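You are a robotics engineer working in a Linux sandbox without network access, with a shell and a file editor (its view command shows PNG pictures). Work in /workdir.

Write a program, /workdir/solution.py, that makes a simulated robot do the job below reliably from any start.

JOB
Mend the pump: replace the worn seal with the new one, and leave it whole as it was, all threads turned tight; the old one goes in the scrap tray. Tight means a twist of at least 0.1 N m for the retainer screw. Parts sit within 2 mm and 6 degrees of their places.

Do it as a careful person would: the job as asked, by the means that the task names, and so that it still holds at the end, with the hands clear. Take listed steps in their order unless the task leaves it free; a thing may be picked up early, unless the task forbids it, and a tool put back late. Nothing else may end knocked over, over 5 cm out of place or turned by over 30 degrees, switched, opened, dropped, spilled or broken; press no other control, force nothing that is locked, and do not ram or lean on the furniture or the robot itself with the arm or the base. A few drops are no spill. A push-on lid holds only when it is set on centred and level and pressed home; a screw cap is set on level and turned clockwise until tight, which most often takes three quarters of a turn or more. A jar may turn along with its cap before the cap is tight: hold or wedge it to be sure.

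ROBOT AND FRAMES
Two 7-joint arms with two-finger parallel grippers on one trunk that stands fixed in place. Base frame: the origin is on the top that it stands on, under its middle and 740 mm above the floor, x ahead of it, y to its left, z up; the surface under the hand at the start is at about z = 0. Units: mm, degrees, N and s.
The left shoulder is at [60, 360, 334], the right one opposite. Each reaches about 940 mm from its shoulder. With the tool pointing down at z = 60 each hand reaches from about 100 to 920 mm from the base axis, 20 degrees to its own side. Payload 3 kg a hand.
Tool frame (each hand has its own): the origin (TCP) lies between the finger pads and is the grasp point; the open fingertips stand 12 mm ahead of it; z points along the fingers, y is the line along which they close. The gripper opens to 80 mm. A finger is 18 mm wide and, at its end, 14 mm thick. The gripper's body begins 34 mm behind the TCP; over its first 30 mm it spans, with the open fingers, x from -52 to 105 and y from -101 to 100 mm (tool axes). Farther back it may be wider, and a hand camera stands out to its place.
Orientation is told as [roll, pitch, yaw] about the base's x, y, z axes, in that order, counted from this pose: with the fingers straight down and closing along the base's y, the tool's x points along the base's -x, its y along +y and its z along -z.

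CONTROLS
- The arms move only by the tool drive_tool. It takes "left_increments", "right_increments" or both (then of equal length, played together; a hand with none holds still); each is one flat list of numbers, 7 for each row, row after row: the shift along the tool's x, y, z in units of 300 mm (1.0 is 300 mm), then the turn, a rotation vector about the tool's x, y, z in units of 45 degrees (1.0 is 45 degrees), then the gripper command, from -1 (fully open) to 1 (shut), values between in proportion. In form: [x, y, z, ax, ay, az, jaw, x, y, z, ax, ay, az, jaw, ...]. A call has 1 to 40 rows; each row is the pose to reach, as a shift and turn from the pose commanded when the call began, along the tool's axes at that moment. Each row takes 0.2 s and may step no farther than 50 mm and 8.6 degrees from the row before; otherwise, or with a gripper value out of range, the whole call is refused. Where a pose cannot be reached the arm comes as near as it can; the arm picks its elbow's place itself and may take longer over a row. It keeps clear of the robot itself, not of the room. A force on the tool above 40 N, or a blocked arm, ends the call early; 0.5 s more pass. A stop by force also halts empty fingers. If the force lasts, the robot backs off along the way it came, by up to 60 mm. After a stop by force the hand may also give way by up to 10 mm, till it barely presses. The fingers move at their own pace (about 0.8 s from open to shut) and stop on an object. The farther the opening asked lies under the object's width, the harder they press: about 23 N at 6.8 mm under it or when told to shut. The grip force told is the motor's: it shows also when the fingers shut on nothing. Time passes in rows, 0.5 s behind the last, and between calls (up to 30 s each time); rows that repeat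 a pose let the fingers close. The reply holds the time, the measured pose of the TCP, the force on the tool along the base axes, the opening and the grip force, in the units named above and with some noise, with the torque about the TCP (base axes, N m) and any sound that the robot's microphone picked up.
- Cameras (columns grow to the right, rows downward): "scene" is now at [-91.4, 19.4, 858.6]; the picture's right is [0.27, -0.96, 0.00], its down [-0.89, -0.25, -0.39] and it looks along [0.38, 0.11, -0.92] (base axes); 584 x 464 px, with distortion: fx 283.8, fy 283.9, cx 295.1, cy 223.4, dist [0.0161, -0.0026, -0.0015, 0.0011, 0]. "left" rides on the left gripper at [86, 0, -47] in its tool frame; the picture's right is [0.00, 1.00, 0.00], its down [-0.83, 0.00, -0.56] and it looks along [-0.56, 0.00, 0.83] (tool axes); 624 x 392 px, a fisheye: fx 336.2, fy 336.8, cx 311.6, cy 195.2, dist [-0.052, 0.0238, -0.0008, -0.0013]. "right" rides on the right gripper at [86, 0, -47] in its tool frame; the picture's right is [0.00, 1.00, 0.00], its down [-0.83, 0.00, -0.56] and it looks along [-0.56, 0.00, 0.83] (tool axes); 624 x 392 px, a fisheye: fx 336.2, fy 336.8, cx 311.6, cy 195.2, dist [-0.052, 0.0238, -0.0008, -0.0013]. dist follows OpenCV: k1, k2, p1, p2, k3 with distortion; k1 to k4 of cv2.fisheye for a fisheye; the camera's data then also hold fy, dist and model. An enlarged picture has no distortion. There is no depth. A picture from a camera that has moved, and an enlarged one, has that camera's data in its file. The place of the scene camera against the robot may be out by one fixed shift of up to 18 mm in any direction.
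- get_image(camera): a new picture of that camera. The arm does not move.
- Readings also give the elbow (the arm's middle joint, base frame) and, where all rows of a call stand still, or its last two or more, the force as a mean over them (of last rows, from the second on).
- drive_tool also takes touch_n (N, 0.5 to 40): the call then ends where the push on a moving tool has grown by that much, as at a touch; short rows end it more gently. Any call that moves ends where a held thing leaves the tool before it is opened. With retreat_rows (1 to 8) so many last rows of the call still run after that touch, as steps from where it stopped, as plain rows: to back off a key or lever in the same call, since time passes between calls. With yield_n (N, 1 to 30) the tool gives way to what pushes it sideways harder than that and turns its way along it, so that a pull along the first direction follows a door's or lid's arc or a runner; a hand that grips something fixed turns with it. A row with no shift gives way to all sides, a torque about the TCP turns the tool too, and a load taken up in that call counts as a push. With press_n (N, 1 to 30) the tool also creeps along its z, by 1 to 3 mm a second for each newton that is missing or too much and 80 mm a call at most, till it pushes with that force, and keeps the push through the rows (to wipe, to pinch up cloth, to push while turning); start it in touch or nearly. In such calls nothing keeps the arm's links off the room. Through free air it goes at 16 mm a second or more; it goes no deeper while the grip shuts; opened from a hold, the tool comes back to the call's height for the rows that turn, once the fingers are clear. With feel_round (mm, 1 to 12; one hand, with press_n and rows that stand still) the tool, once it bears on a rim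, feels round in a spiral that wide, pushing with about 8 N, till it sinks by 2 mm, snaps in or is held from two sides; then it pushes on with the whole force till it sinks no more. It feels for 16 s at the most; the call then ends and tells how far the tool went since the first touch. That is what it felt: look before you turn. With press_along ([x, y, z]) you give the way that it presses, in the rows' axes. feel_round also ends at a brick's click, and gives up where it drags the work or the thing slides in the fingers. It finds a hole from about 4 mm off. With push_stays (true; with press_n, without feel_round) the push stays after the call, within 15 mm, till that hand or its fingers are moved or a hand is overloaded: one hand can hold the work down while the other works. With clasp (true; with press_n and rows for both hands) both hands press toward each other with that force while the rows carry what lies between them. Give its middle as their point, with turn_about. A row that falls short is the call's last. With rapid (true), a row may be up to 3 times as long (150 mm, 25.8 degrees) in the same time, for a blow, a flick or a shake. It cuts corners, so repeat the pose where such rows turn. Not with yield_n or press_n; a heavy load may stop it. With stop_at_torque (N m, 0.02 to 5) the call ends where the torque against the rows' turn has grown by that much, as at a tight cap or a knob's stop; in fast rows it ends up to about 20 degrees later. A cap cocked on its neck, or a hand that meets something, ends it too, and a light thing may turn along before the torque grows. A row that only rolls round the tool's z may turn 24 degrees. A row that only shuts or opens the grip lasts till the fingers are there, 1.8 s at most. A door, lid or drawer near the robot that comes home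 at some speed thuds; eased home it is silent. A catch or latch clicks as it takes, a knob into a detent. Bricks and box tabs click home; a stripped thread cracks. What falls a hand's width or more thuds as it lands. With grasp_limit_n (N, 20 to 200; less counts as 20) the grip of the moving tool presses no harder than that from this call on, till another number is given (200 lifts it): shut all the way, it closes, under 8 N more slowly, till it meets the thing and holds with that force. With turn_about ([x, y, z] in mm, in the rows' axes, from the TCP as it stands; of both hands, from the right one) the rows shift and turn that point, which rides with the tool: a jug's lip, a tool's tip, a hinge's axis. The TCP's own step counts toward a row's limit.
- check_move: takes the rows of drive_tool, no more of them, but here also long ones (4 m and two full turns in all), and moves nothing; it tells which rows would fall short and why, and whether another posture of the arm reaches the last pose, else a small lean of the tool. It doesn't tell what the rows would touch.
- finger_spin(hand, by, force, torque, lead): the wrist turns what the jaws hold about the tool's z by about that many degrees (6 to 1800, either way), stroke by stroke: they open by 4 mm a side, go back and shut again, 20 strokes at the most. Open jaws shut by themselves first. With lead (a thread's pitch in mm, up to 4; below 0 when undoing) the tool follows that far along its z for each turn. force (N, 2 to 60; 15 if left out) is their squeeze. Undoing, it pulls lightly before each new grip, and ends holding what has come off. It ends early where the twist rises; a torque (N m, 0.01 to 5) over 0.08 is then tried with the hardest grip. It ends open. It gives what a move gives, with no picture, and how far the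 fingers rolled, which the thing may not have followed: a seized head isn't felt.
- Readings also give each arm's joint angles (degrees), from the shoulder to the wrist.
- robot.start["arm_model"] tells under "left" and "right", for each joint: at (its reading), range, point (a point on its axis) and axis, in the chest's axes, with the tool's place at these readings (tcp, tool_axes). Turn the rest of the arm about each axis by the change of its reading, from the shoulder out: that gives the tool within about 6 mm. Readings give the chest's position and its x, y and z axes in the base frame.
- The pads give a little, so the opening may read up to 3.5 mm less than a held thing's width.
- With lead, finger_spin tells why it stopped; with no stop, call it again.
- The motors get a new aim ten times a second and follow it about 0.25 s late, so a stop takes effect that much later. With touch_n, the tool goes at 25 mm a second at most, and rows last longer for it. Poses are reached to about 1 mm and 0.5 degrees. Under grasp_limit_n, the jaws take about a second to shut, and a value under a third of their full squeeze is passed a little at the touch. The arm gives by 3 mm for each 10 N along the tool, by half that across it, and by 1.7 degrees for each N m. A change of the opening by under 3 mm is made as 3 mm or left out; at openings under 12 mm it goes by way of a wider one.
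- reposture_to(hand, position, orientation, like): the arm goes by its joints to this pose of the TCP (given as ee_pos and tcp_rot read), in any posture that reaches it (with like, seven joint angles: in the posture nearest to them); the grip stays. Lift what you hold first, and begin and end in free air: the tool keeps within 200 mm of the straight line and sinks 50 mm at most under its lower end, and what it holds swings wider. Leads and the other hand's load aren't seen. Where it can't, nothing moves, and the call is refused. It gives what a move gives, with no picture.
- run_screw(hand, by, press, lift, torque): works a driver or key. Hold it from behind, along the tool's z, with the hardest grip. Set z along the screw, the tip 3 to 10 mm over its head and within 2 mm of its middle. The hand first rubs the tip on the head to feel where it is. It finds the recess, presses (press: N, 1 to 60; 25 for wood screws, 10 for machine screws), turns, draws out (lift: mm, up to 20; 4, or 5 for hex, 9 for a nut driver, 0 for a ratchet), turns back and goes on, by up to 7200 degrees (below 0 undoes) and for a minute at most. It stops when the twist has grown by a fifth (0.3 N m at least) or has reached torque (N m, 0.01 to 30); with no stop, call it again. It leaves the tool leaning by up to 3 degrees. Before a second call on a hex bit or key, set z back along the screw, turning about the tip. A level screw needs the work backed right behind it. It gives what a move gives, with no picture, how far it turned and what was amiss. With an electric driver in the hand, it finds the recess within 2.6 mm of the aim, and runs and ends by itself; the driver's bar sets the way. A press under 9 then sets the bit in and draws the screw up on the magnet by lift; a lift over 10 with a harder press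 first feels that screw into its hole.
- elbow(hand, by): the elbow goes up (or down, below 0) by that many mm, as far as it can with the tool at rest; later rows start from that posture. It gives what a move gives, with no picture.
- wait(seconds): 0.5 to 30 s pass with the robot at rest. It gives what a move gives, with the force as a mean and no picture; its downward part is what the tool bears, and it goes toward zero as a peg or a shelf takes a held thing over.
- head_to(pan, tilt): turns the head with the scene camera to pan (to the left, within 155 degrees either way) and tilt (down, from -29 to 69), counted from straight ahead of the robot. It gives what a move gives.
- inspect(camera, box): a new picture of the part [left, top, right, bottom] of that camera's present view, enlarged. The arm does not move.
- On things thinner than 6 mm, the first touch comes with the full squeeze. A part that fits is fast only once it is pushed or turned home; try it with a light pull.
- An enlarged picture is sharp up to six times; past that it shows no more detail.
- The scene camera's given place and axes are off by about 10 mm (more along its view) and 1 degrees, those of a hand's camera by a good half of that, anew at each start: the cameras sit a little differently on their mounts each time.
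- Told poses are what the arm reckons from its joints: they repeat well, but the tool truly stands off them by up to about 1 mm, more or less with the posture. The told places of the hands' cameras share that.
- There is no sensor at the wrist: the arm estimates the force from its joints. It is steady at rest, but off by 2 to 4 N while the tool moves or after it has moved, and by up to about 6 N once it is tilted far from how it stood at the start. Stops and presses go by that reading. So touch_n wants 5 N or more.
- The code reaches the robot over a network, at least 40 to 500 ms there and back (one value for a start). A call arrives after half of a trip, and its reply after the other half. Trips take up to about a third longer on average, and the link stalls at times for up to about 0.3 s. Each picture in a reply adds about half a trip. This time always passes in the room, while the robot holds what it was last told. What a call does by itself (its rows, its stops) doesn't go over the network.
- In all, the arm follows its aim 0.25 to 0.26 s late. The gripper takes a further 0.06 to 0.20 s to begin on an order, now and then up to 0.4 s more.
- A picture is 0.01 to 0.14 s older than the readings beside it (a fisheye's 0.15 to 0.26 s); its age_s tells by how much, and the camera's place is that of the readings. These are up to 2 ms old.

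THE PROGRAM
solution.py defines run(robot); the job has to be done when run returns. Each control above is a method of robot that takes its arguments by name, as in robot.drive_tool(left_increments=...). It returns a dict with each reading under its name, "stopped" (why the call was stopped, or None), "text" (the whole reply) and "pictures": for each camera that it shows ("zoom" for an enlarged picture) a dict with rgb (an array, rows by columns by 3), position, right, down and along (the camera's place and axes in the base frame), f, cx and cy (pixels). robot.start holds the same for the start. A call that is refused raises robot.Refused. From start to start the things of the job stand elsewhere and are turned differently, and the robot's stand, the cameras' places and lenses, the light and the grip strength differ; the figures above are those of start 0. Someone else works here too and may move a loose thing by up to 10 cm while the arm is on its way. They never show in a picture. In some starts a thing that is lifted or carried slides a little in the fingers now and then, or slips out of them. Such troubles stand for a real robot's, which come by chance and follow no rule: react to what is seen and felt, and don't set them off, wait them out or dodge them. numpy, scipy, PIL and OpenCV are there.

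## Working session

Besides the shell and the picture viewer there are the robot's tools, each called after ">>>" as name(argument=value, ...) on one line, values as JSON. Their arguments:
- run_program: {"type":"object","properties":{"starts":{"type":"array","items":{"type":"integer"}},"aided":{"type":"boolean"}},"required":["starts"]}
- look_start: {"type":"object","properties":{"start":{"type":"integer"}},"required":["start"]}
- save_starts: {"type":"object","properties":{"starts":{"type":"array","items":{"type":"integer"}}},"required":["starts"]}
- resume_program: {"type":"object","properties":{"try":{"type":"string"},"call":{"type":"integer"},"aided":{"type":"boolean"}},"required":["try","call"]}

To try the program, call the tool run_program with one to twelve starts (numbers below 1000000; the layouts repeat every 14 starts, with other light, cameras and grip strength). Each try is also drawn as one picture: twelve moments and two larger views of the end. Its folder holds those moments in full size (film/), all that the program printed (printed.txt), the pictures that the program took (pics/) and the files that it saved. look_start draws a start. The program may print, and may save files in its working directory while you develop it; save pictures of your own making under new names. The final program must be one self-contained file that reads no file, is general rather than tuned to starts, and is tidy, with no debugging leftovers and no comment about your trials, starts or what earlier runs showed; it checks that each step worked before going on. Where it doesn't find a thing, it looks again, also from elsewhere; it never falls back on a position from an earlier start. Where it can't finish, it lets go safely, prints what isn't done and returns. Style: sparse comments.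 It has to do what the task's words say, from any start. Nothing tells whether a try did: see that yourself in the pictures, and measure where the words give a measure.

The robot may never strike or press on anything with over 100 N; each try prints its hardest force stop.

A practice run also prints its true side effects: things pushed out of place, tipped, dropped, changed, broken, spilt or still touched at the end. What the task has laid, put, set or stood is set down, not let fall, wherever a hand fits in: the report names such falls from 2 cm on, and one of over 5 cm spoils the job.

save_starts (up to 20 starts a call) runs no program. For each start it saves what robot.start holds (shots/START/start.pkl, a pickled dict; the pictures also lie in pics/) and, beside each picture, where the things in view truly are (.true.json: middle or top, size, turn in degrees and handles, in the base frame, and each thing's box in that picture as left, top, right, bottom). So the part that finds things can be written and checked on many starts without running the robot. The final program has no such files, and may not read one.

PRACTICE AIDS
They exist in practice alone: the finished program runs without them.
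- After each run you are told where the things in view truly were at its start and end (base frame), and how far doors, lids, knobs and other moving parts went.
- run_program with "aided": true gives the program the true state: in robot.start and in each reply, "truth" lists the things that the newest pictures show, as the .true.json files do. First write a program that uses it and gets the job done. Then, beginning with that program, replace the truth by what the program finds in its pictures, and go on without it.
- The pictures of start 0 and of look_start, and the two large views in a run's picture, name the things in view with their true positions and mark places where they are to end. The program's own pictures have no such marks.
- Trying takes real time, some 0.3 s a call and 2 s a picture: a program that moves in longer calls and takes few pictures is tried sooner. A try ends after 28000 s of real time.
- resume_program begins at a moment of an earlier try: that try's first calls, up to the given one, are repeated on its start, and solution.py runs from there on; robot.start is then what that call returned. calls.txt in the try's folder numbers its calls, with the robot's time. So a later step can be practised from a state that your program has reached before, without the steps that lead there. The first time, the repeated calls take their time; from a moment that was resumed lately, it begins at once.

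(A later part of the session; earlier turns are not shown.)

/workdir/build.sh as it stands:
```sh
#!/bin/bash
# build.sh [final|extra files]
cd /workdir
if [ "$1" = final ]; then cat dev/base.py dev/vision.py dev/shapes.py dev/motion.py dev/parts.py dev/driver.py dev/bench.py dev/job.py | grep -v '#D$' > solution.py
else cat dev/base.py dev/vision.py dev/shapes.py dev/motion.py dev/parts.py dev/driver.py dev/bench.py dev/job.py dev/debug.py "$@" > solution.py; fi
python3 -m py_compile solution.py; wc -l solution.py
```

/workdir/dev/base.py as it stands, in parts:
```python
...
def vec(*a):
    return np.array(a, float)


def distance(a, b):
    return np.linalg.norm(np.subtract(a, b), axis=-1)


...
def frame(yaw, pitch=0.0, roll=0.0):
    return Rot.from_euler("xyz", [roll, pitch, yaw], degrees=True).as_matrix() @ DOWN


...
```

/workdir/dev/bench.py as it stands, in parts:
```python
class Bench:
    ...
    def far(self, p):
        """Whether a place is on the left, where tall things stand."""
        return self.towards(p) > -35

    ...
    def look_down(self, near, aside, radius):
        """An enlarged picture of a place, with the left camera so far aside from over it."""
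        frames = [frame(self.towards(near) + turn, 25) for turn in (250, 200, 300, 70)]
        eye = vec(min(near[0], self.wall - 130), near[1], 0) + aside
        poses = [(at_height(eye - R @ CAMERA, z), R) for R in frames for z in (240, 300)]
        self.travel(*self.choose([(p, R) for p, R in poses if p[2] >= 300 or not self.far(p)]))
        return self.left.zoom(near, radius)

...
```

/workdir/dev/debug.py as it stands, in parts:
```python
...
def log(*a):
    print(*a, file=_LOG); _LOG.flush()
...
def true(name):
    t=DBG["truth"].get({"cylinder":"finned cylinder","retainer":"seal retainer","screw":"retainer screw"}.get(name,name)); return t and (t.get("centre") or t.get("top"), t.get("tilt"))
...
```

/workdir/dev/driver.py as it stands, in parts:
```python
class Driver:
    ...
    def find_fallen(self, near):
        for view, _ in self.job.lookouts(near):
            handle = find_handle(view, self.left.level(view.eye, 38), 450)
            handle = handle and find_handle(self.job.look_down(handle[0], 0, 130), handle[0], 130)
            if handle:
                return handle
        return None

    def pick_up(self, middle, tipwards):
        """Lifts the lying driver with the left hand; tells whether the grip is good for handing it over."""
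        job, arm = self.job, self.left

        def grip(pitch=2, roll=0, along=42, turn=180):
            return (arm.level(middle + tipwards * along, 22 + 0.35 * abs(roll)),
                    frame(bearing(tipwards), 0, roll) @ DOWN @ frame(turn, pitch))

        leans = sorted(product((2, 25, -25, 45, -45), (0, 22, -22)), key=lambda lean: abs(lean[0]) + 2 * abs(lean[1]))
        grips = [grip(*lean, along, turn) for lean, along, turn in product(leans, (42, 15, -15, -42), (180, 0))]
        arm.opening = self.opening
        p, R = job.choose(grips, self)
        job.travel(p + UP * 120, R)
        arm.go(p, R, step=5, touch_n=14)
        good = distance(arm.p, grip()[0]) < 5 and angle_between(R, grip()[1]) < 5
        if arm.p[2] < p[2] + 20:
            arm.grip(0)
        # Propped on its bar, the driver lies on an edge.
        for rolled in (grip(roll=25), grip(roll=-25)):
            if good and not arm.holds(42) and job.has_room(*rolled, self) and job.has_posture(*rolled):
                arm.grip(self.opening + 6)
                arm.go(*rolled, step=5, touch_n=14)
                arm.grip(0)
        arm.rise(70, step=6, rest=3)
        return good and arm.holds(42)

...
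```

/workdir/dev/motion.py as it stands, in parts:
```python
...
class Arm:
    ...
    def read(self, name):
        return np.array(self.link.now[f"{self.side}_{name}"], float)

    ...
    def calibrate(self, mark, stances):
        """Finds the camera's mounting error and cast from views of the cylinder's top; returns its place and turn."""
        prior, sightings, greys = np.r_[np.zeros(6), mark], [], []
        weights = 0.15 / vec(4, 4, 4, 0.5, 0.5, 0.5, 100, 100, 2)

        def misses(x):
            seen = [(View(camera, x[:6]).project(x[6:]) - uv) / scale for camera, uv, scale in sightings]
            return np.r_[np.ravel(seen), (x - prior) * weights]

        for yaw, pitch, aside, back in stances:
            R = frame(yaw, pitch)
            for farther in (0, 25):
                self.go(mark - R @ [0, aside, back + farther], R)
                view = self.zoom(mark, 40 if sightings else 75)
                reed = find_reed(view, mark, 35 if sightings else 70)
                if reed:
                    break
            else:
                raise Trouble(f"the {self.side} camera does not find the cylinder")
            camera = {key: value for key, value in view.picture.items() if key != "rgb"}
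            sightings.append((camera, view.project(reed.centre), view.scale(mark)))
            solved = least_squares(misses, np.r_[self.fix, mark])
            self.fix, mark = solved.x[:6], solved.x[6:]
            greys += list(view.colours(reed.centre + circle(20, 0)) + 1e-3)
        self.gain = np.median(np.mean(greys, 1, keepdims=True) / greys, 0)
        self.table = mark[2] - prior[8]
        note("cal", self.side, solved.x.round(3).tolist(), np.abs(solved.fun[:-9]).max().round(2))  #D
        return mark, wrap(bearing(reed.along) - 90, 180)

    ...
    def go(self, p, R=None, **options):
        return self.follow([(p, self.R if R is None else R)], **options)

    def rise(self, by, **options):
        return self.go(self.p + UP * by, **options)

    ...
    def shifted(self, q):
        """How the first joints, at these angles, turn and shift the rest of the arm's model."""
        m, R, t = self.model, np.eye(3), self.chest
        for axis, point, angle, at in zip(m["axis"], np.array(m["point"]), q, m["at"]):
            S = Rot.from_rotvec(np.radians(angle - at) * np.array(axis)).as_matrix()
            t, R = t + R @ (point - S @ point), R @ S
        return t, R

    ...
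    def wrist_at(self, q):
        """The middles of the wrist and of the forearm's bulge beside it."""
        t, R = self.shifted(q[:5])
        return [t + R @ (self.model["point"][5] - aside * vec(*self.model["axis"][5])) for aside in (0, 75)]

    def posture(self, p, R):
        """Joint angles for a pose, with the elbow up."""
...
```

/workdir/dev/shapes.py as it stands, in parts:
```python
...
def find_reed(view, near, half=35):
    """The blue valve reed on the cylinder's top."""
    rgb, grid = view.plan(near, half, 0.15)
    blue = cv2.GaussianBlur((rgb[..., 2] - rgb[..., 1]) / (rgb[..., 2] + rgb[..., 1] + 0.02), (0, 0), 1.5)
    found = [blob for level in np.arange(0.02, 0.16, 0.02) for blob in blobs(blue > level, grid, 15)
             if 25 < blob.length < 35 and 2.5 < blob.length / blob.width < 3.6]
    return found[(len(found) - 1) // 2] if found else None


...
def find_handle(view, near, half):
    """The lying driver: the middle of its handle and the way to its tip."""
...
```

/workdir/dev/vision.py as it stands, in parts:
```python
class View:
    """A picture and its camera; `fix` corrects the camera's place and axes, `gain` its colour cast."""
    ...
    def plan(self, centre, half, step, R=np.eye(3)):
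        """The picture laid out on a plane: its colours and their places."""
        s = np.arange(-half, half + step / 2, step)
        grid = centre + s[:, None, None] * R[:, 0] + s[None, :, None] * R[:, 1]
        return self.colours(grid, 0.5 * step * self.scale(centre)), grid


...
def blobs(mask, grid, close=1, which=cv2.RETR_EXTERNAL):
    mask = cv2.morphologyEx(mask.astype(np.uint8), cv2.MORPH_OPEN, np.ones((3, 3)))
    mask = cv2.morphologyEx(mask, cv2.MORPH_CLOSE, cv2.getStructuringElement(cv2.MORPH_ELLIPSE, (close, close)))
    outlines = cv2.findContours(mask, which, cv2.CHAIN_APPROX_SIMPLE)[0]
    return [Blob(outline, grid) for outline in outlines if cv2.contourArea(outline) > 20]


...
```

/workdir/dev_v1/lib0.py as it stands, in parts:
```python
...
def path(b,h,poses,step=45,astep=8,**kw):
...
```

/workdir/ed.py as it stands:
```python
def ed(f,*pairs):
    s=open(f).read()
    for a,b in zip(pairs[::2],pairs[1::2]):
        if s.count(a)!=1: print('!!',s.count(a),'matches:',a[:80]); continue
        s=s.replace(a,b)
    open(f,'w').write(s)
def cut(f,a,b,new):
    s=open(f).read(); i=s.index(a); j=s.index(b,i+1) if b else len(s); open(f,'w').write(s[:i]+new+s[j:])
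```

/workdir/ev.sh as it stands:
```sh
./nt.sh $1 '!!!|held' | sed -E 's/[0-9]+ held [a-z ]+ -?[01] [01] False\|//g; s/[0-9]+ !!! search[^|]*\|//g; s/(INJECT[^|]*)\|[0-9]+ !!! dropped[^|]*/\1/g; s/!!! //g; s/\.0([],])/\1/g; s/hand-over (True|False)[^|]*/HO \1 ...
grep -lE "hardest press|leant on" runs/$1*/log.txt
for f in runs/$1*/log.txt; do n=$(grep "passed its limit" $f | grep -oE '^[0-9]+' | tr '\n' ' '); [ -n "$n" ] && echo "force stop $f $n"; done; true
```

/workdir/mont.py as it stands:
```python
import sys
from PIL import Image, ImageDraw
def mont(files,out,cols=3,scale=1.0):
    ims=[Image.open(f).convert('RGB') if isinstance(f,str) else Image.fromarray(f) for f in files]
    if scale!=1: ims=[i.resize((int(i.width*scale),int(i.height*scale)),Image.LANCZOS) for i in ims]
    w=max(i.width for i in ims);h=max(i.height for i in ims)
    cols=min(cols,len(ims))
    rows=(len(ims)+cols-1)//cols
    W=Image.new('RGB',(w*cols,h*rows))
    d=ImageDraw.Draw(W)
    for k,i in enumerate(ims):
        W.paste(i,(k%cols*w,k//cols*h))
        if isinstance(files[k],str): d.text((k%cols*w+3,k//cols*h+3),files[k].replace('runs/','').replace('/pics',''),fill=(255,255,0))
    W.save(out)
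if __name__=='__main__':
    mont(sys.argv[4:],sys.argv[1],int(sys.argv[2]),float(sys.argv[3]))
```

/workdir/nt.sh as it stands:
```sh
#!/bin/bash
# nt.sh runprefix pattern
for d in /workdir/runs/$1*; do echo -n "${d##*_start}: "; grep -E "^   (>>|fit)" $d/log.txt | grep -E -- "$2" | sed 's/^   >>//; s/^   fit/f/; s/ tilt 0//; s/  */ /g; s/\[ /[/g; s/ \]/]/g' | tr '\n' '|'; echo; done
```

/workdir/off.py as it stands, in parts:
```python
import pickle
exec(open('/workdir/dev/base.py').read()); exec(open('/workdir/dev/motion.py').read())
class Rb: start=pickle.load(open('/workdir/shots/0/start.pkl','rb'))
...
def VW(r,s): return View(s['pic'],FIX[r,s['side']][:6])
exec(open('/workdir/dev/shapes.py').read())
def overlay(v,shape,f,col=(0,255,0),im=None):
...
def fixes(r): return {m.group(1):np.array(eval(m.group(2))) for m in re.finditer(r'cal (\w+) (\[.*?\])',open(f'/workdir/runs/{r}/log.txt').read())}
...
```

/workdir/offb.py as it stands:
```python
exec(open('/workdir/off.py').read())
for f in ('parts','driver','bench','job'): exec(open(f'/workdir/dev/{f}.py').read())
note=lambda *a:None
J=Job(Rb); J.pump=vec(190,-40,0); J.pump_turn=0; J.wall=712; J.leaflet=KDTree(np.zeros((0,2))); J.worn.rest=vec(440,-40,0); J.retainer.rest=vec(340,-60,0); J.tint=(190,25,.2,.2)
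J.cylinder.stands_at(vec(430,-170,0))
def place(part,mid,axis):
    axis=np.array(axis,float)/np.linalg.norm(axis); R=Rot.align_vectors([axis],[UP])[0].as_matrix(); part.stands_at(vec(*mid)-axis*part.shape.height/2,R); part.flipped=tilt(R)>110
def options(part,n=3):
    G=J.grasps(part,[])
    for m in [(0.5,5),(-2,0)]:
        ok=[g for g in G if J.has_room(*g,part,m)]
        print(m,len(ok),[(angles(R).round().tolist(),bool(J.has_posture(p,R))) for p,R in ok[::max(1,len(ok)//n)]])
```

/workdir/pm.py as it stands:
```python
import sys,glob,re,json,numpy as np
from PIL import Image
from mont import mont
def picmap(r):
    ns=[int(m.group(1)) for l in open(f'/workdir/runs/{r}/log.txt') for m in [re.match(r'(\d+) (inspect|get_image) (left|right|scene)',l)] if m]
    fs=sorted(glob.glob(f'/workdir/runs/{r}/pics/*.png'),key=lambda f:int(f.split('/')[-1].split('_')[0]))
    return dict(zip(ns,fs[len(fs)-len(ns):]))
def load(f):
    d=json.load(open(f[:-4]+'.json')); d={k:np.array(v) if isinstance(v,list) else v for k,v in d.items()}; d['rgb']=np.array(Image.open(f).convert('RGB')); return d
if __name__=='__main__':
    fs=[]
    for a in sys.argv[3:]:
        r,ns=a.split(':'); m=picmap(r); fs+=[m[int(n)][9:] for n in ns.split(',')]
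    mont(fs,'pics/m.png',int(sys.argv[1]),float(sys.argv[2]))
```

View /workdir/pics/m.png

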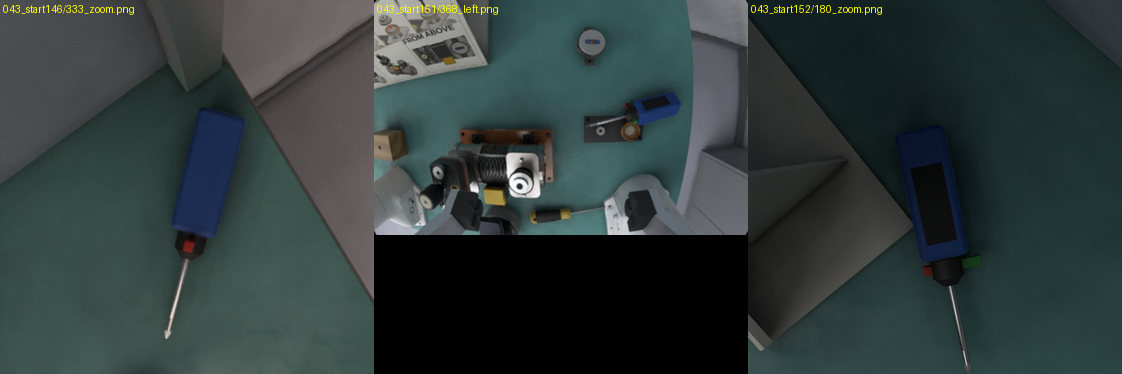

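```bash
cd /workdir && python3 - <<'E'
exec(open('offb.py').read())
for q in ([68,34,-18,106,-42,58,-53],[66,48,-17,101,-42,50,-47]):
    q=vec(*q); t,R=L.shifted(q[:3]); print('elbow',t+R@L.model['point'][3],'wrist,bulge',L.wrist_at(q))
p,R=vec(524.6,-50,23),frame(-133,45); q=L.posture(p,R); t,S=L.shifted(q[:3]); print(q,t+S@L.model['point'][3],L.wrist_at(q))
import json
for t in json.load(open(glob.glob('shots/11/pics/*scene.true.json')[0])):
    if 'leaf' in str(t): print(t)
E
```

```text
elbow [174.1 145.3 552.3] wrist,bulge [array([396.6, -82.1, 322. ]), array([334.6, -81.6, 279.7])]
elbow [199.  106.9 487. ] wrist,bulge [array([408.4, -81.2, 213.2]), array([344.2, -74.9, 174.9])]
[ 51.3  46.7  -0.   99.6 -55.7  57.9 -40.4] [239.3 136.2 490.7] [array([415.4, -83.5, 216.9]), array([350.2, -69.6, 182.5])]
```

```bash
cd /workdir && python3 - <<E
from pm import *
print([n for n in picmap('043_start151')][:30])
E
python3 pm.py 3 0.6 043_start151:30,115,124
```

```text
[1, 4, 6, 8, 10, 12, 18, 20, 22, 24, 26, 28, 30, 35, 37, 50, 53, 56, 57, 62, 74, 83, 84, 88, 98, 115, 119, 124, 146, 149]
```

View /workdir/pics/m.png

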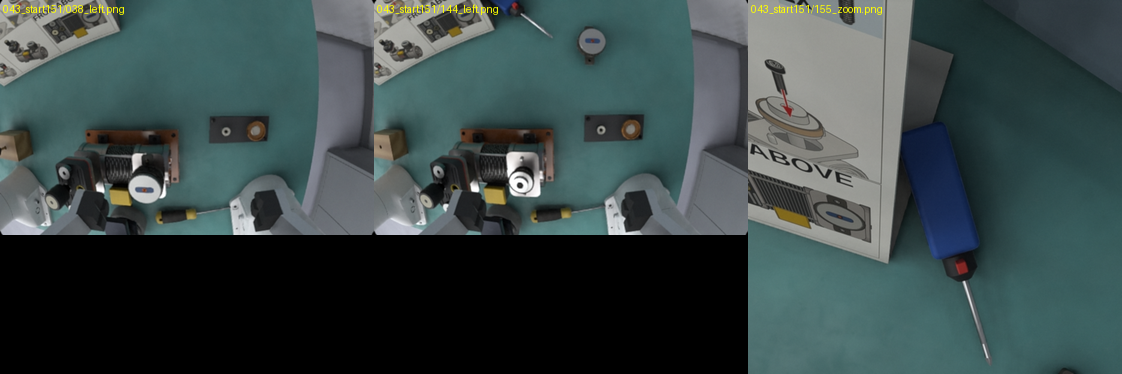

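```bash
cd /workdir && python3 - <<'E'
from ed import *
ed('dev/driver.py','''        arm.rise(70, step=6, rest=3)
        return good''','''        arm.go(arm.p + R[:, 2] * 70 / R[2, 2], step=6, rest=3)
        return good''',
'''            handle = handle and find_handle(self.job.look_down(handle[0], 0, 130), handle[0], 130)
            if handle:
                return handle
''','''            if handle:
                aside = (self.job.worn.rest - handle[0]) * 0.25 * (not self.job.far(handle[0]))
                handle = find_handle(self.job.look_down(handle[0], aside, 130), handle[0], 130)
            if handle:
                return handle
''')
E
./build.sh
```

```text
1710 solution.py
```

>>> run_program(starts=[140,160,161,162,163,164,165,166,167,169,170,171], aided=true)

```text
start 140: the program ran to its end; ended at 522 s after 288 calls; force stops 0; side effects: none; picture: runs/044_start140/film.png
truly, at the start (base frame, mm): new seal middle [250.0, -260.0, 20.0], turned -90.0 degrees; finned cylinder middle [190.0, -40.0, 134.0], turned -90.0 degrees; scrap tray top [250.0, 600.0, 4.0], turned -180.0 degrees; cup seal leaflet middle [483.0, 404.0, 133.0], turned -93.0 degrees; electric cross screwdriver middle [211.0, 390.0, 159.0], turned -90.0 degrees
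truly, at the end (base frame, mm): new seal middle [190.0, -40.0, 134.0], turned -155.0 degrees; seal retainer middle [190.0, -40.0, 139.0], turned -92.0 degrees; finned cylinder middle [190.0, -40.0, 134.0], turned -91.0 degrees; retainer screw middle [190.0, -40.0, 137.0], turned 79.0 degrees; worn seal middle [256.0, 598.0, 8.0], turned 148.0 degrees; scrap tray top [250.0, 600.0, 4.0], turned -180.0 degrees; returned twin pump middle [181.0, 20.0, 120.0], turned -90.0 degrees; cross screwdriver middle [159.0, -224.0, 15.0], turned -97.0 degrees
truly, parts that move: way bar (green end pushed in: it drives in; red: o slides from -5 (shut) to 5 (open) mm: -5 at the start, -5 to 5 on the way, -5 at the end; electric cross screwdriver shaft turns from 0 (shut) to 360 (open) degrees: -0 at the start, -0 to 5327.8 on the way, 3089.7 at the end
The pump is mended.

start 160: the program ran to its end; ended at 617 s after 313 calls; force stops 0; side effects: none; picture: runs/044_start160/film.png
truly, at the start (base frame, mm): new seal middle [250.0, -260.0, 20.0], turned -90.0 degrees; finned cylinder middle [190.0, -40.0, 134.0], turned -90.0 degrees; cup seal leaflet middle [478.0, 365.0, 133.0], turned -103.0 degrees; electric cross screwdriver middle [211.0, 390.0, 159.0], turned -90.0 degrees
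truly, at the end (base frame, mm): new seal middle [190.0, -40.0, 134.0], turned -156.0 degrees; seal retainer middle [190.0, -40.0, 139.0], turned -90.0 degrees; finned cylinder middle [189.0, -40.0, 134.0], turned -91.0 degrees; retainer screw middle [190.0, -40.0, 137.0], turned 174.0 degrees; worn seal middle [257.0, 599.0, 8.0], turned 145.0 degrees; scrap tray top [250.0, 600.0, 4.0], turned -180.0 degrees; returned twin pump middle [181.0, 20.0, 120.0], turned -90.0 degrees; cross screwdriver middle [133.0, -209.0, 15.0], turned -101.0 degrees
truly, parts that move: way bar (green end pushed in: it drives in; red: o slides from -5 (shut) to 5 (open) mm: -5 at the start, -5 to 5 on the way, -5 at the end; electric cross screwdriver shaft turns from 0 (shut) to 360 (open) degrees: -0 at the start, -0 to 5787.3 on the way, 3530.9 at the end
The pump is mended.

start 161: the program ran to its end; ended at 588 s after 284 calls; force stops 0; side effects: none; picture: runs/044_start161/film.png
truly, at the start (base frame, mm): new seal middle [250.0, -260.0, 20.0], turned -90.0 degrees; finned cylinder middle [190.0, -40.0, 134.0], turned -90.0 degrees; scrap tray top [250.0, 600.0, 4.0], turned -180.0 degrees; cup seal leaflet middle [454.0, 336.0, 133.0], turned -80.0 degrees; electric cross screwdriver middle [211.0, 390.0, 159.0], turned -90.0 degrees; way bar (green end pushed in: it drives in; red: o middle [216.0, 390.0, 108.0], slid to -5.0 (shut -5.0, open 5.0); electric cross screwdriver shaft middle [210.0, 390.0, 55.0], turned to -0.0 degrees (shut 0.0, open 360.0); tool block middle [210.0, 390.0, 35.0], turned -90.0 degrees
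truly, at the end (base frame, mm): new seal middle [190.0, -40.0, 134.0], turned -155.0 degrees; seal retainer middle [189.0, -39.0, 139.0], turned -90.0 degrees; finned cylinder middle [189.0, -40.0, 134.0], turned -90.0 degrees; retainer screw middle [189.0, -39.0, 137.0], turned 12.0 degrees; worn seal middle [255.0, 602.0, 8.0], turned 146.0 degrees; scrap tray top [250.0, 600.0, 4.0], turned 180.0 degrees; returned twin pump middle [181.0, 21.0, 120.0], turned -90.0 degrees; cross screwdriver middle [93.0, -195.0, 15.0], turned -69.0 degrees; electric cross screwdriver middle [208.0, 388.0, 159.0], turned -90.0 degrees
truly, parts that move: way bar (green end pushed in: it drives in; red: o slides from -5 (shut) to 5 (open) mm: -5 at the start, -5 to 5 on the way, -5 at the end; electric cross screwdriver shaft turns from 0 (shut) to 360 (open) degrees: -0 at the start, -0 to 6355.5 on the way, 4088.5 at the end
The pump is mended.

start 162: the program ran to its end; ended at 602 s after 286 calls; force stops 0; side effects: none; picture: runs/044_start162/film.png
truly, at the start (base frame, mm): new seal middle [250.0, -260.0, 20.0], turned -90.0 degrees; finned cylinder middle [190.0, -40.0, 134.0], turned -90.0 degrees; scrap tray top [250.0, 600.0, 4.0], turned -180.0 degrees; cup seal leaflet middle [443.0, 465.0, 133.0], turned -97.0 degrees; electric cross screwdriver middle [211.0, 390.0, 159.0], turned -90.0 degrees; way bar (green end pushed in: it drives in; red: o middle [216.0, 390.0, 108.0], slid to -5.0 (shut -5.0, open 5.0); tool block middle [210.0, 390.0, 35.0], turned -90.0 degrees
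truly, at the end (base frame, mm): new seal middle [190.0, -39.0, 134.0], turned -155.0 degrees; seal retainer middle [190.0, -40.0, 139.0], turned -91.0 degrees; finned cylinder middle [189.0, -40.0, 134.0], turned -91.0 degrees; retainer screw middle [190.0, -40.0, 137.0], turned -20.0 degrees; worn seal middle [258.0, 598.0, 8.0], turned 148.0 degrees; scrap tray top [250.0, 600.0, 4.0], turned 180.0 degrees; returned twin pump middle [181.0, 20.0, 120.0], turned -90.0 degrees; cross screwdriver middle [140.0, -216.0, 15.0], turned -83.0 degrees
truly, parts that move: way bar (green end pushed in: it drives in; red: o slides from -5 (shut) to 5 (open) mm: -5 at the start, -5 to 5 on the way, -5 at the end; electric cross screwdriver shaft turns from 0 (shut) to 360 (open) degrees: -0 at the start, -0 to 6301.9 on the way, 4053.5 at the end
The pump is mended.

start 163: the program ran to its end; ended at 618 s after 329 calls; force stops 0; side effects: none; picture: runs/044_start163/film.png
truly, at the start (base frame, mm): new seal middle [250.0, -260.0, 20.0], turned -90.0 degrees; finned cylinder middle [190.0, -40.0, 134.0], turned -90.0 degrees; scrap tray top [250.0, 600.0, 4.0], turned -180.0 degrees; cup seal leaflet middle [519.0, 352.0, 133.0], turned -89.0 degrees; electric cross screwdriver middle [211.0, 390.0, 159.0], turned -90.0 degrees; tool block middle [210.0, 390.0, 35.0], turned -90.0 degrees
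truly, at the end (base frame, mm): new seal middle [190.0, -40.0, 134.0], turned -156.0 degrees; seal retainer middle [190.0, -40.0, 139.0], turned -126.0 degrees; finned cylinder middle [190.0, -41.0, 134.0], turned -90.0 degrees; retainer screw middle [190.0, -40.0, 137.0], turned -170.0 degrees; worn seal middle [254.0, 600.0, 8.0], turned 146.0 degrees; scrap tray top [250.0, 600.0, 4.0], turned -180.0 degrees; returned twin pump middle [181.0, 20.0, 120.0], turned -90.0 degrees; cross screwdriver middle [75.0, -193.0, 15.0], turned -88.0 degrees; electric cross screwdriver middle [208.0, 388.0, 159.0], turned -91.0 degrees
truly, parts that move: way bar (green end pushed in: it drives in; red: o slides from -5 (shut) to 5 (open) mm: -5 at the start, -5 to 5 on the way, -5 at the end; electric cross screwdriver shaft turns from 0 (shut) to 360 (open) degrees: -0 at the start, -0 to 6316.6 on the way, 4014.1 at the end
The pump is mended.

start 164: the program ran to its end; ended at 597 s after 288 calls; force stops 0; side effects: none; picture: runs/044_start164/film.png
truly, at the start (base frame, mm): new seal middle [250.0, -260.0, 20.0], turned -90.0 degrees; finned cylinder middle [190.0, -40.0, 134.0], turned -90.0 degrees; scrap tray top [250.0, 600.0, 4.0], turned -180.0 degrees; cup seal leaflet middle [513.0, 336.0, 133.0], turned -84.0 degrees; electric cross screwdriver middle [211.0, 390.0, 159.0], turned -90.0 degrees
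truly, at the end (base frame, mm): new seal middle [189.0, -40.0, 134.0], turned -156.0 degrees; seal retainer middle [189.0, -40.0, 139.0], turned -79.0 degrees; finned cylinder middle [189.0, -41.0, 134.0], turned -90.0 degrees; retainer screw middle [189.0, -40.0, 137.0], turned -161.0 degrees; worn seal middle [255.0, 600.0, 8.0], turned 147.0 degrees; scrap tray top [250.0, 600.0, 4.0], turned 180.0 degrees; returned twin pump middle [181.0, 20.0, 120.0], turned -90.0 degrees; cross screwdriver middle [96.0, -192.0, 15.0], turned -59.0 degrees
truly, parts that move: way bar (green end pushed in: it drives in; red: o slides from -5 (shut) to 5 (open) mm: -5 at the start, -5 to 5 on the way, -5 at the end; electric cross screwdriver shaft turns from 0 (shut) to 360 (open) degrees: -0 at the start, -0 to 6160.1 on the way, 3918.9 at the end
The pump is mended.

start 165: the program ran to its end; ended at 558 s after 287 calls; force stops 0; side effects: none; picture: runs/044_start165/film.png
truly, at the start (base frame, mm): new seal middle [250.0, -310.0, 20.0], turned -90.0 degrees; finned cylinder middle [190.0, -90.0, 134.0], turned -90.0 degrees; scrap tray top [250.0, 550.0, 4.0], turned -180.0 degrees; cup seal leaflet middle [522.0, 214.0, 133.0], turned -77.0 degrees; electric cross screwdriver middle [211.0, 340.0, 159.0], turned -90.0 degrees; returned twin pump middle [181.0, -30.0, 120.0], turned -90.0 degrees
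truly, at the end (base frame, mm): new seal middle [190.0, -89.0, 134.0], turned -156.0 degrees; seal retainer middle [190.0, -90.0, 139.0], turned -90.0 degrees; finned cylinder middle [190.0, -89.0, 134.0], turned -90.0 degrees; retainer screw middle [190.0, -89.0, 137.0], turned -69.0 degrees; worn seal middle [253.0, 549.0, 8.0], turned 147.0 degrees; scrap tray top [250.0, 550.0, 4.0], turned -180.0 degrees; returned twin pump middle [181.0, -29.0, 120.0], turned -90.0 degrees; cross screwdriver middle [39.0, -181.0, 15.0], turned -83.0 degrees; electric cross screwdriver middle [212.0, 341.0, 159.0], turned -90.0 degrees
truly, parts that move: way bar (green end pushed in: it drives in; red: o slides from -5 (shut) to 5 (open) mm: -5 at the start, -5 to 5 on the way, -5 at the end; electric cross screwdriver shaft turns from 0 (shut) to 360 (open) degrees: -0 at the start, -0 to 5900.6 on the way, 3654.3 at the end
The pump is mended.

start 166: the program ran to its end; ended at 70 s after 34 calls; force stops 0; side effects: none; picture: runs/044_start166/film.png
truly, at the start (base frame, mm): new seal middle [200.0, -310.0, 20.0], turned -90.0 degrees; finned cylinder middle [140.0, -90.0, 134.0], turned -90.0 degrees; cup seal leaflet middle [404.0, 323.0, 133.0], turned -104.0 degrees; electric cross screwdriver middle [199.0, 333.0, 159.0], turned -101.0 degrees
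truly, at the end (base frame, mm): new seal middle [200.0, -310.0, 20.0], turned -90.0 degrees; finned cylinder middle [140.0, -90.0, 134.0], turned -90.0 degrees; scrap tray top [200.0, 550.0, 4.0], turned -180.0 degrees; cup seal leaflet middle [404.0, 323.0, 133.0], turned -104.0 degrees; electric cross screwdriver middle [199.0, 333.0, 159.0], turned -101.0 degrees
Stopped: the left camera does not find the cylinder. Not done: find the pump, take off the cylinder, undo the screw, take off the retainer, scrap the worn seal, fit the new seal, refit the retainer, tighten the screw, put the driver back, refit the cylinder.

start 167: the program ran to its end; ended at 578 s after 290 calls; force stops 0; side effects: none; picture: runs/044_start167/film.png
truly, at the start (base frame, mm): new seal middle [250.0, -260.0, 20.0], turned -90.0 degrees; finned cylinder middle [190.0, -40.0, 134.0], turned -90.0 degrees; scrap tray top [250.0, 600.0, 4.0], turned -180.0 degrees; cup seal leaflet middle [466.0, 429.0, 133.0], turned -104.0 degrees; electric cross screwdriver middle [211.0, 390.0, 159.0], turned -90.0 degrees; tool block middle [210.0, 390.0, 35.0], turned -90.0 degrees
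truly, at the end (base frame, mm): new seal middle [190.0, -40.0, 134.0], turned -161.0 degrees; seal retainer middle [190.0, -39.0, 139.0], turned -92.0 degrees; finned cylinder middle [190.0, -40.0, 134.0], turned -91.0 degrees; retainer screw middle [190.0, -40.0, 137.0], turned 171.0 degrees; worn seal middle [255.0, 600.0, 8.0], turned 146.0 degrees; scrap tray top [250.0, 600.0, 4.0], turned -180.0 degrees; returned twin pump middle [181.0, 21.0, 120.0], turned -90.0 degrees; cross screwdriver middle [32.0, -178.0, 15.0], turned -100.0 degrees; electric cross screwdriver middle [208.0, 390.0, 159.0], turned -90.0 degrees
truly, parts that move: way bar (green end pushed in: it drives in; red: o slides from -5 (shut) to 5 (open) mm: -5 at the start, -5 to 5 on the way, -5 at the end; electric cross screwdriver shaft turns from 0 (shut) to 360 (open) degrees: -0 at the start, -0 to 5772.1 on the way, 3469.3 at the end
The pump is mended.

start 169: the program ran to its end; ended at 516 s after 286 calls; force stops 0; side effects: none; picture: runs/044_start169/film.png
truly, at the start (base frame, mm): new seal middle [250.0, -260.0, 20.0], turned -90.0 degrees; finned cylinder middle [190.0, -40.0, 134.0], turned -90.0 degrees; scrap tray top [250.0, 600.0, 4.0], turned -180.0 degrees; cup seal leaflet middle [497.0, 444.0, 133.0], turned -79.0 degrees; electric cross screwdriver middle [211.0, 390.0, 159.0], turned -90.0 degrees
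truly, at the end (base frame, mm): new seal middle [190.0, -40.0, 134.0], turned -155.0 degrees; seal retainer middle [190.0, -41.0, 139.0], turned -91.0 degrees; finned cylinder middle [190.0, -41.0, 134.0], turned -91.0 degrees; retainer screw middle [190.0, -40.0, 137.0], turned -110.0 degrees; worn seal middle [256.0, 598.0, 8.0], turned 148.0 degrees; scrap tray top [250.0, 600.0, 4.0], turned -180.0 degrees; returned twin pump middle [181.0, 20.0, 120.0], turned -90.0 degrees; cross screwdriver middle [132.0, -203.0, 15.0], turned -65.0 degrees; electric cross screwdriver middle [210.0, 388.0, 159.0], turned -90.0 degrees
truly, parts that move: way bar (green end pushed in: it drives in; red: o slides from -5 (shut) to 5 (open) mm: -5 at the start, -5 to 5 on the way, -5 at the end; electric cross screwdriver shaft turns from 0 (shut) to 360 (open) degrees: -0 at the start, -0 to 5504 on the way, 3261.3 at the end
The pump is mended.

start 170: the program ran to its end; ended at 521 s after 282 calls; force stops 0; side effects: none; picture: runs/044_start170/film.png
truly, at the start (base frame, mm): new seal middle [250.0, -310.0, 20.0], turned -90.0 degrees; finned cylinder middle [190.0, -90.0, 134.0], turned -90.0 degrees; scrap tray top [250.0, 550.0, 4.0], turned -180.0 degrees; cup seal leaflet middle [473.0, 410.0, 133.0], turned -89.0 degrees; electric cross screwdriver middle [211.0, 340.0, 159.0], turned -90.0 degrees; way bar (green end pushed in: it drives in; red: o middle [216.0, 340.0, 108.0], slid to -5.0 (shut -5.0, open 5.0)
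truly, at the end (base frame, mm): new seal middle [190.0, -90.0, 134.0], turned -158.0 degrees; seal retainer middle [190.0, -90.0, 139.0], turned -90.0 degrees; finned cylinder middle [190.0, -90.0, 134.0], turned -90.0 degrees; retainer screw middle [190.0, -90.0, 137.0], turned -169.0 degrees; worn seal middle [254.0, 547.0, 8.0], turned 148.0 degrees; scrap tray top [250.0, 550.0, 4.0], turned 180.0 degrees; returned twin pump middle [181.0, -30.0, 120.0], turned -90.0 degrees; cross screwdriver middle [163.0, -285.0, 15.0], turned -90.0 degrees
truly, parts that move: way bar (green end pushed in: it drives in; red: o slides from -5 (shut) to 5 (open) mm: -5 at the start, -5 to 5 on the way, -5 at the end; electric cross screwdriver shaft turns from 0 (shut) to 360 (open) degrees: -0 at the start, -0 to 6154 on the way, 3926.1 at the end
The pump is mended.

start 171: the program ran to its end; ended at 882 s after 469 calls; force stops 0; side effects: none; picture: runs/044_start171/film.png
truly, at the start (base frame, mm): new seal middle [250.0, -260.0, 20.0], turned -90.0 degrees; finned cylinder middle [190.0, -40.0, 134.0], turned -90.0 degrees; scrap tray top [250.0, 600.0, 4.0], turned -180.0 degrees; cup seal leaflet middle [492.0, 430.0, 133.0], turned -96.0 degrees; electric cross screwdriver middle [211.0, 390.0, 159.0], turned -90.0 degrees
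truly, at the end (base frame, mm): new seal middle [191.0, -40.0, 134.0], turned -160.0 degrees; finned cylinder middle [191.0, -40.0, 134.0], turned -91.0 degrees; worn seal middle [256.0, 599.0, 8.0], turned 146.0 degrees; scrap tray top [250.0, 600.0, 4.0], turned -180.0 degrees; returned twin pump middle [182.0, 20.0, 120.0], turned -90.0 degrees; cross screwdriver middle [180.0, -251.0, 15.0], turned -89.0 degrees
truly, parts that move: way bar (green end pushed in: it drives in; red: o slides from -5 (shut) to 5 (open) mm: -5 at the start, -5 to 5 on the way, -5 at the end; electric cross screwdriver shaft turns from 0 (shut) to 360 (open) degrees: -0 at the start, -0 to 4963.2 on the way, 2717.5 at the end
The pump is mended.
```

```bash
cd /workdir && ./ev.sh 044 | cut -c1-700; python3 - <<E
from pm import *
print([n for n in picmap('044_start166')])
E
python3 lg.py 044_start166 13-30 | cut -c1-150;  python3 pm.py 6 0.33 044_start166:$(python3 -c "
from pm import *
print(','.join(str(n) for n in picmap('044_start166')))")
```

```text
140: 
160: 104 dropped retainer [190.4 -41.2 170.1]|118 found retainer [190. -40.6 140.] 1 0.9 ([189, -40, 139], 0)|
161: 
162: 
163: 186 dropped retainer [338.6 -63.4 172.8]|201 found retainer [340.2 -63.8 9.1] 1 0.98 ([341, -65, 8], 0)|
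164: 
165: 
166: 
167: 
169: 
170: 
171: 93 dropped driver [560. -269.7 380.9]|123 green [0 0 -18] [0 0 18] [0 0 0]|124 dropped driver [419.7 -560.1 420.4]|152 dropped driver [420.8 -559.7 419.3]|168 dropped driver [419.7 -559.9 420.2]|187 green [0 0 -18] [0 0 18] [0 0 0]|197 hand-over [460.8 -39.8 522.7] [462.5 -40.8 521.9] ([461, -41, 455], 0)|220 dropped retainer [189.8 -39.8 191.9]|234 found retainer [190.2 -39.6 141.] 2 0.89 ([190, -40, 139], 0)|437 dropped cylinder [430.3 -170.4 87.7]|449 found cylinder [419.3 -171.5 25.6] 1 0.79 ([418, -172, 24], 0)|
[1, 5, 7, 9, 11, 13, 20, 22, 24, 26, 28]
13 ins
 >>13 cal right [-1.175,4.73,6.757,0.165,0.004,-0.018,139.462,-88.995,158.075] 0.06
14 r 24.0 [250,-169.7,357.8] [-0.1,-0.3,150.1] F [-0.4,1.3,-1.4] g 80.0 0.1
15 repos r 25.5 [249.8,-169.4,357.9] [-0.1,-0.3,150.2] F [-0.4,0.7,0.2] g 80.0 0.0
16 r 30.1 [419.7,-560.6,419.6] [-0.1,-0.2,34.8] F [-0.6,1.6,-1.1] g 80.0 0.0
17 repos r 31.9 [419.8,-560.5,419.5] [-0.1,-0.2,34.8] F [-0.6,1.2,-0.2] g 80.0 0.1
18 l 36.9 [449.8,134.6,466.8] [0.1,-0.1,-130.1] F [0.1,-0.5,0.5] g 80.0 0.1
19 l 40.4 [139.8,-88.7,308.2] [-0.2,-0.1,-89.9] F [1.1,1.1,0.7] g 80.0 0.1
20 ins
21 l 45.2 [174,-117.6,293.8] [-0.1,-14.8,-179.9] F [-1.2,0.5,0.7] g 80.0 0.0
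22 ins
23 l 47.9 [139.1,-65,229.4] [-0.3,-0.2,-179.9] F [1.3,-0.2,0.4] g 80.0 0.0
24 ins
25 l 51.7 [134.7,-60.5,246] [-0.3,20.2,119.8] F [-0.4,-0.6,0.2] g 80.0 0.1
26 ins
27 l 53.7 [130.6,-53,268.5] [0.3,20.2,120] F [-0.6,0.8,0.4] g 80.0 0.0
28 ins
<run_path>.Trouble: the left camera does not find the cylinder
29 l 56.3 [131,-52.5,300.2] [0.2,20.1,120] F [0,0.5,-0.5] g 80.0 0.0
30 r 58.5 [419.4,-560.5,469.5] [-0.2,-0.2,34.9] F [-0.3,-0.4,-1.4] g 80.0 0.0
```

View /workdir/pics/m.png

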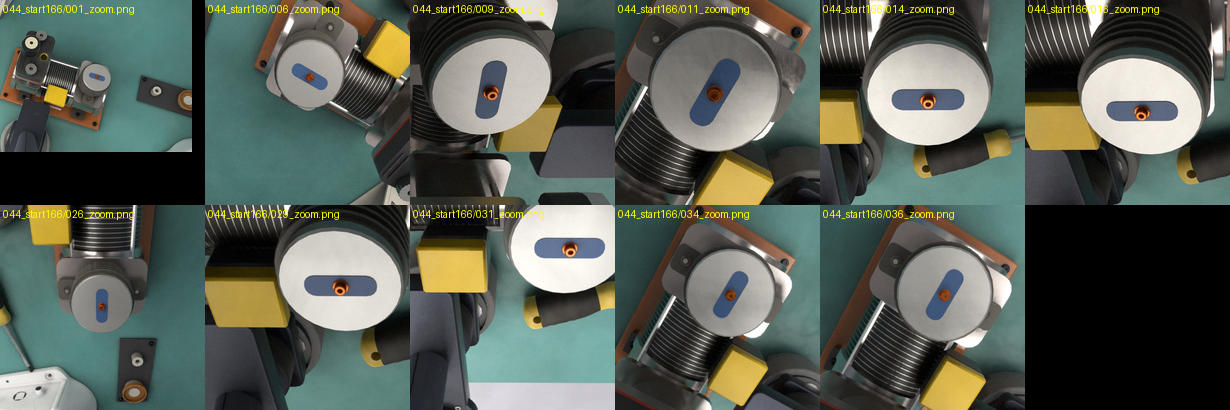

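```bash
cd /workdir && python3 - <<'E'
exec(open('off.py').read())
r='044_start166'; m=picmap(r)
for n,half in ((20,70),(22,35),(24,35),(26,35),(28,35)):
    v=View(load(m[n])); near=vec(139.5,-89,158)
    rgb, grid = v.plan(near, half, 0.15)
    blue = cv2.GaussianBlur((rgb[..., 2] - rgb[..., 1]) / (rgb[..., 2] + rgb[..., 1] + 0.02), (0, 0), 1.5)
    print(n,[(round(level,2),b.centre.round(1).tolist()[:2],round(b.length),round(b.width)) for level in np.arange(0.02, 0.16, 0.02) for b in blobs(blue > level, grid, 15) if 25 < b.length < 35 and 2.5 < b.length / b.width < 3.6])
    print('  ',find_reed(v,near,half).centre, v.picture.get('age_s'))
E
python3 lg.py 044_start166 19-21 finned,pump
```

```text
20 [(np.float64(0.02), [138.0, -78.0], 30, 11), (np.float64(0.04), [138.0, -78.0], 29, 10), (np.float64(0.06), [138.0, -78.0], 29, 10), (np.float64(0.08), [138.0, -78.0], 29, 10), (np.float64(0.1), [138.0, -78.0], 29, 10), (np.float64(0.12), [138.0, -78.0], 28, 9), (np.float64(0.14), [138.0, -78.0], 28, 9), (np.float64(0.16), [138.0, -78.0], 28, 9)]
   [138. -78. 158.] 0.165
22 [(np.float64(0.02), [153.1, -88.3], 29, 10), (np.float64(0.04), [153.1, -88.3], 28, 10), (np.float64(0.04), [121.6, -61.1], 31, 12), (np.float64(0.06), [153.1, -88.3], 28, 9), (np.float64(0.08), [153.1, -88.3], 28, 9)]
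   [121.6 -61.1 158. ] 0.179
24 [(np.float64(0.02), [151.7, -86.6], 29, 10), (np.float64(0.04), [151.7, -86.5], 29, 10), (np.float64(0.06), [151.7, -86.6], 28, 10), (np.float64(0.08), [151.7, -86.6], 28, 9), (np.float64(0.1), [151.7, -86.6], 28, 9)]
   [151.7 -86.6 158. ] 0.183
26 [(np.float64(0.02), [147.2, -97.6], 30, 11), (np.float64(0.04), [147.2, -97.6], 30, 10), (np.float64(0.06), [147.2, -97.5], 30, 10), (np.float64(0.08), [147.3, -97.5], 29, 10), (np.float64(0.1), [147.2, -97.6], 29, 10), (np.float64(0.12), [147.2, -97.5], 29, 9), (np.float64(0.14), [147.3, -97.5], 29, 9)]
   [147.3 -97.5 158. ] 0.179
28 [(np.float64(0.02), [147.4, -97.8], 30, 11), (np.float64(0.04), [147.4, -97.7], 30, 10), (np.float64(0.06), [147.4, -97.7], 30, 10), (np.float64(0.08), [147.3, -97.8], 29, 10), (np.float64(0.1), [147.4, -97.7], 29, 10), (np.float64(0.12), [147.4, -97.7], 29, 9), (np.float64(0.14), [147.4, -97.7], 29, 9)]
   [147.3 -97.8 158. ] 0.174
19 l 40.4 [139.8,-88.7,308.2] [-0.2,-0.1,-89.9] F [1.1,1.1,0.7] g 80.0 0.1
20 ins
21 l 45.2 [174,-117.6,293.8] [-0.1,-14.8,-179.9] F [-1.2,0.5,0.7] g 80.0 0.0
```

```bash
cd /workdir && python3 - <<'E'
exec(open('off.py').read())
import os,collections
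rs=[d.split('/')[-1] for d in sorted(glob.glob('runs/0[34]*')) if os.path.exists(d+'/log.txt')]
seen=set(); cnt=collections.Counter(); fx=[]
for r in rs[::-1]:
    s=r.split('start')[1]
    if s in seen: continue
    try: F=fixes(r); m=picmap(r)
    except Exception as e: continue
    if 'left' not in F or 'right' not in F: continue
    seen.add(s); ns=list(m)[1:11]; fx+= [F['left'][:6],F['right'][:6]]
    for k,n in enumerate(ns):
        side='right' if k<5 else 'left'
        v=View(load(m[n]),F[side][:6]); near=F[side][6:]; half=70 if k%5==0 else 35
        rgb, grid = v.plan(near, half, 0.15)
        blue = cv2.GaussianBlur((rgb[..., 2] - rgb[..., 1]) / (rgb[..., 2] + rgb[..., 1] + 0.02), (0, 0), 1.5)
        f=[distance(b.centre,near)<5 for level in np.arange(0.02, 0.16, 0.02) for b in blobs(blue > level, grid, 15) if 25 < b.length < 35 and 2.5 < b.length / b.width < 3.6]
        cnt[int(sum(f)),int(len(f)-sum(f))]+=1
        if sum(f)<3: print(r,n,f)
print(len(seen),sorted(cnt.items())); fx=np.array(fx); print(fx.std(0),abs(fx).max(0))
E
```

```text
044_start162 28 [np.True_, np.True_]
036_start133 12 [np.True_, np.True_]
036_start133 20 [np.True_, np.True_]
036_start133 26 [np.True_, np.True_]
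54 [((2, 0), 4), ((3, 0), 19), ((4, 0), 75), ((5, 0), 132), ((5, 1), 2), ((6, 0), 92), ((6, 1), 3), ((7, 0), 73), ((7, 1), 2), ((8, 0), 126), ((8, 1), 11), ((8, 2), 1)]
[3.4 3.4 6.6 0.3 0.3 0.4] [10.   8.  18.1  0.8  1.   0.9]
```

```bash
cd /workdir && python3 - <<'E'
from ed import *
ed('dev/shapes.py','''    """The blue valve reed on the cylinder's top."""''','''    """The blue valve reed on the cylinder's top: the patch that keeps its shape at the most thresholds."""''',
'np.arange(0.02, 0.16, 0.02)','np.arange(-0.02, 0.16, 0.015)',
'''    return found[(len(found) - 1) // 2] if found else None''','''    same = max(([b for b in found if distance(a.centre, b.centre) < 2] for a in found), key=len, default=None)
    return same and same[(len(same) - 1) // 2]''')
ed('dev/motion.py','vec(4, 4, 4, 0.5','vec(4, 4, 7, 0.5')
E
python3 - <<'E'
exec(open('/workdir/off.py').read())
for r in ('044_start166','044_start162','036_start133'):
    m=picmap(r)
    print([find_reed(View(load(m[n])),vec(140,-89,158) if '166' in r else vec(190,-40,158),35).centre[:2].round().tolist() for n in list(m)[:11]])
E
cd /workdir; python3 lg.py 044_start171 93-190 electric | grep -E "T:|!!!|touch_n|grasp_limit|STOP" | cut -c1-170 | head -70
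```

```text
[[159.0, -78.0], [132.0, -92.0], [137.0, -95.0], [141.0, -94.0], [146.0, -90.0], [148.0, -90.0], [138.0, -78.0], [153.0, -88.0], [152.0, -87.0], [147.0, -98.0], [147.0, -98.0]]
[[194.0, -32.0], [182.0, -40.0], [186.0, -47.0], [190.0, -47.0], [197.0, -45.0], [198.0, -45.0], [192.0, -40.0], [192.0, -44.0], [192.0, -43.0], [190.0, -43.0], [190.0, -42.0]]
[[199.0, -34.0], [186.0, -39.0], [186.0, -41.0], [188.0, -42.0], [190.0, -42.0], [192.0, -42.0], [191.0, -36.0], [194.0, -41.0], [193.0, -42.0], [188.0, -44.0], [187.0, -44.0]]
93 r 156.0 [560,-269.7,380.9] [-0.1,0.2,34.9] F [2,1.7,2.7] g 13.8 0.0 STOP14 the held thing left the tool [heard: thud]
 T: electric cross ([621,-250,101],96,49)
 >>93 !!! dropped driver [560. -269.7 380.9]
 T: electric cross ([542,-121,21],131,90)
120 l 209.4 [521,-139.1,22.7] [0,1.9,41] F [0.1,-1.2,0.6] g 61.9 0.1 {touch_n: 14}
121 l 211.1 [521,-139.3,22.7] [0.3,2.3,40.9] F [-0.6,-1.6,-0.4] g 41.9 25.3 {grasp_limit_n: 200}
 T: electric cross ([543,-119,91],131,90)
 >>123 !!! green [0 0 -18] [0 0 18] [0 0 0]
124 l 217.2 [330.2,-45,296] [-0.2,1.9,31.7] F [-0.1,-1.8,-0.6] g 1.0 0.0 STOP10 the held thing left the tool [heard: thud]
 T: electric cross ([385,-5,21],80,90)
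 >>124 !!! dropped driver [419.7 -560.1 420.4]
141 l 252.4 [412.8,-8.9,22.5] [0,1.8,-10.4] F [-3.2,-0.3,1.5] g 61.9 0.1 {touch_n: 14}
142 l 254.1 [412.9,-9.2,22.7] [0.1,1.8,-10.4] F [-3.6,0.1,1.7] g 42.1 24.6 {grasp_limit_n: 200}
 T: electric cross ([385,-4,21],80,90)
 T: electric cross ([388,-5,91],80,90)
 T: electric cross ([387,-4,299],80,90)
 T: electric cross ([368,-47,298],-86,90)
 T: electric cross ([366,-50,299],-90,90)
149 l 278.6 [337.7,-50.3,141.4] [0,2.2,179.8] F [-0.3,-0.3,-0.8] g 41.9 24.7 {touch_n: 8}
 T: electric cross ([366,-51,139],-90,89)
150 l 285.6 [337.1,-50.3,22.9] [0.1,2.6,180] F [-2.8,0.3,-0.7] g 41.9 24.8 {touch_n: 8} STOP32 touch
 T: electric cross ([366,-50,21],-90,90)
151 l 287.1 [337.2,-50.2,22.9] [0.3,2.1,179.5] F [-1.3,-1.3,-0.8] g 79.8 0.1 {grasp_limit_n: 200}
 >>152 !!! dropped driver [420.8 -559.7 419.3]
166 l 319.5 [396.5,-49.7,23.2] [0.2,2.2,179.6] F [-0.9,0.7,0.4] g 61.9 0.1 {touch_n: 14}
167 l 321.3 [396.6,-49.9,23.3] [0,2.2,179.6] F [-1.4,1.1,1.2] g 42.1 25.1 {grasp_limit_n: 200}
168 l 323.8 [394.1,-49.9,85.5] [0.4,2.2,179.6] F [-1.9,-1.4,-2.2] g 0.0 5.3 STOP11 the held thing left the tool [heard: thud]
 T: electric cross ([378,-52,21],-84,90)
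 >>168 !!! dropped driver [419.7 -559.9 420.2]
184 l 357.6 [407.4,-48.6,21.9] [-0.1,2,-173.7] F [-2.5,0.8,1.3] g 62.4 0.0 {touch_n: 14}
185 l 359.3 [407.2,-48.5,22] [-0.2,2,-173.6] F [-4.1,1,2] g 41.9 24.5 {grasp_limit_n: 200}
 T: electric cross ([375,-52,91],-84,90)
 >>187 !!! green [0 0 -18] [0 0 18] [0 0 0]
 T: electric cross ([291,-40,298],-91,90)
 T: electric cross ([470,169,463],65,88)
 T: electric cross ([469,168,463],65,88)
```

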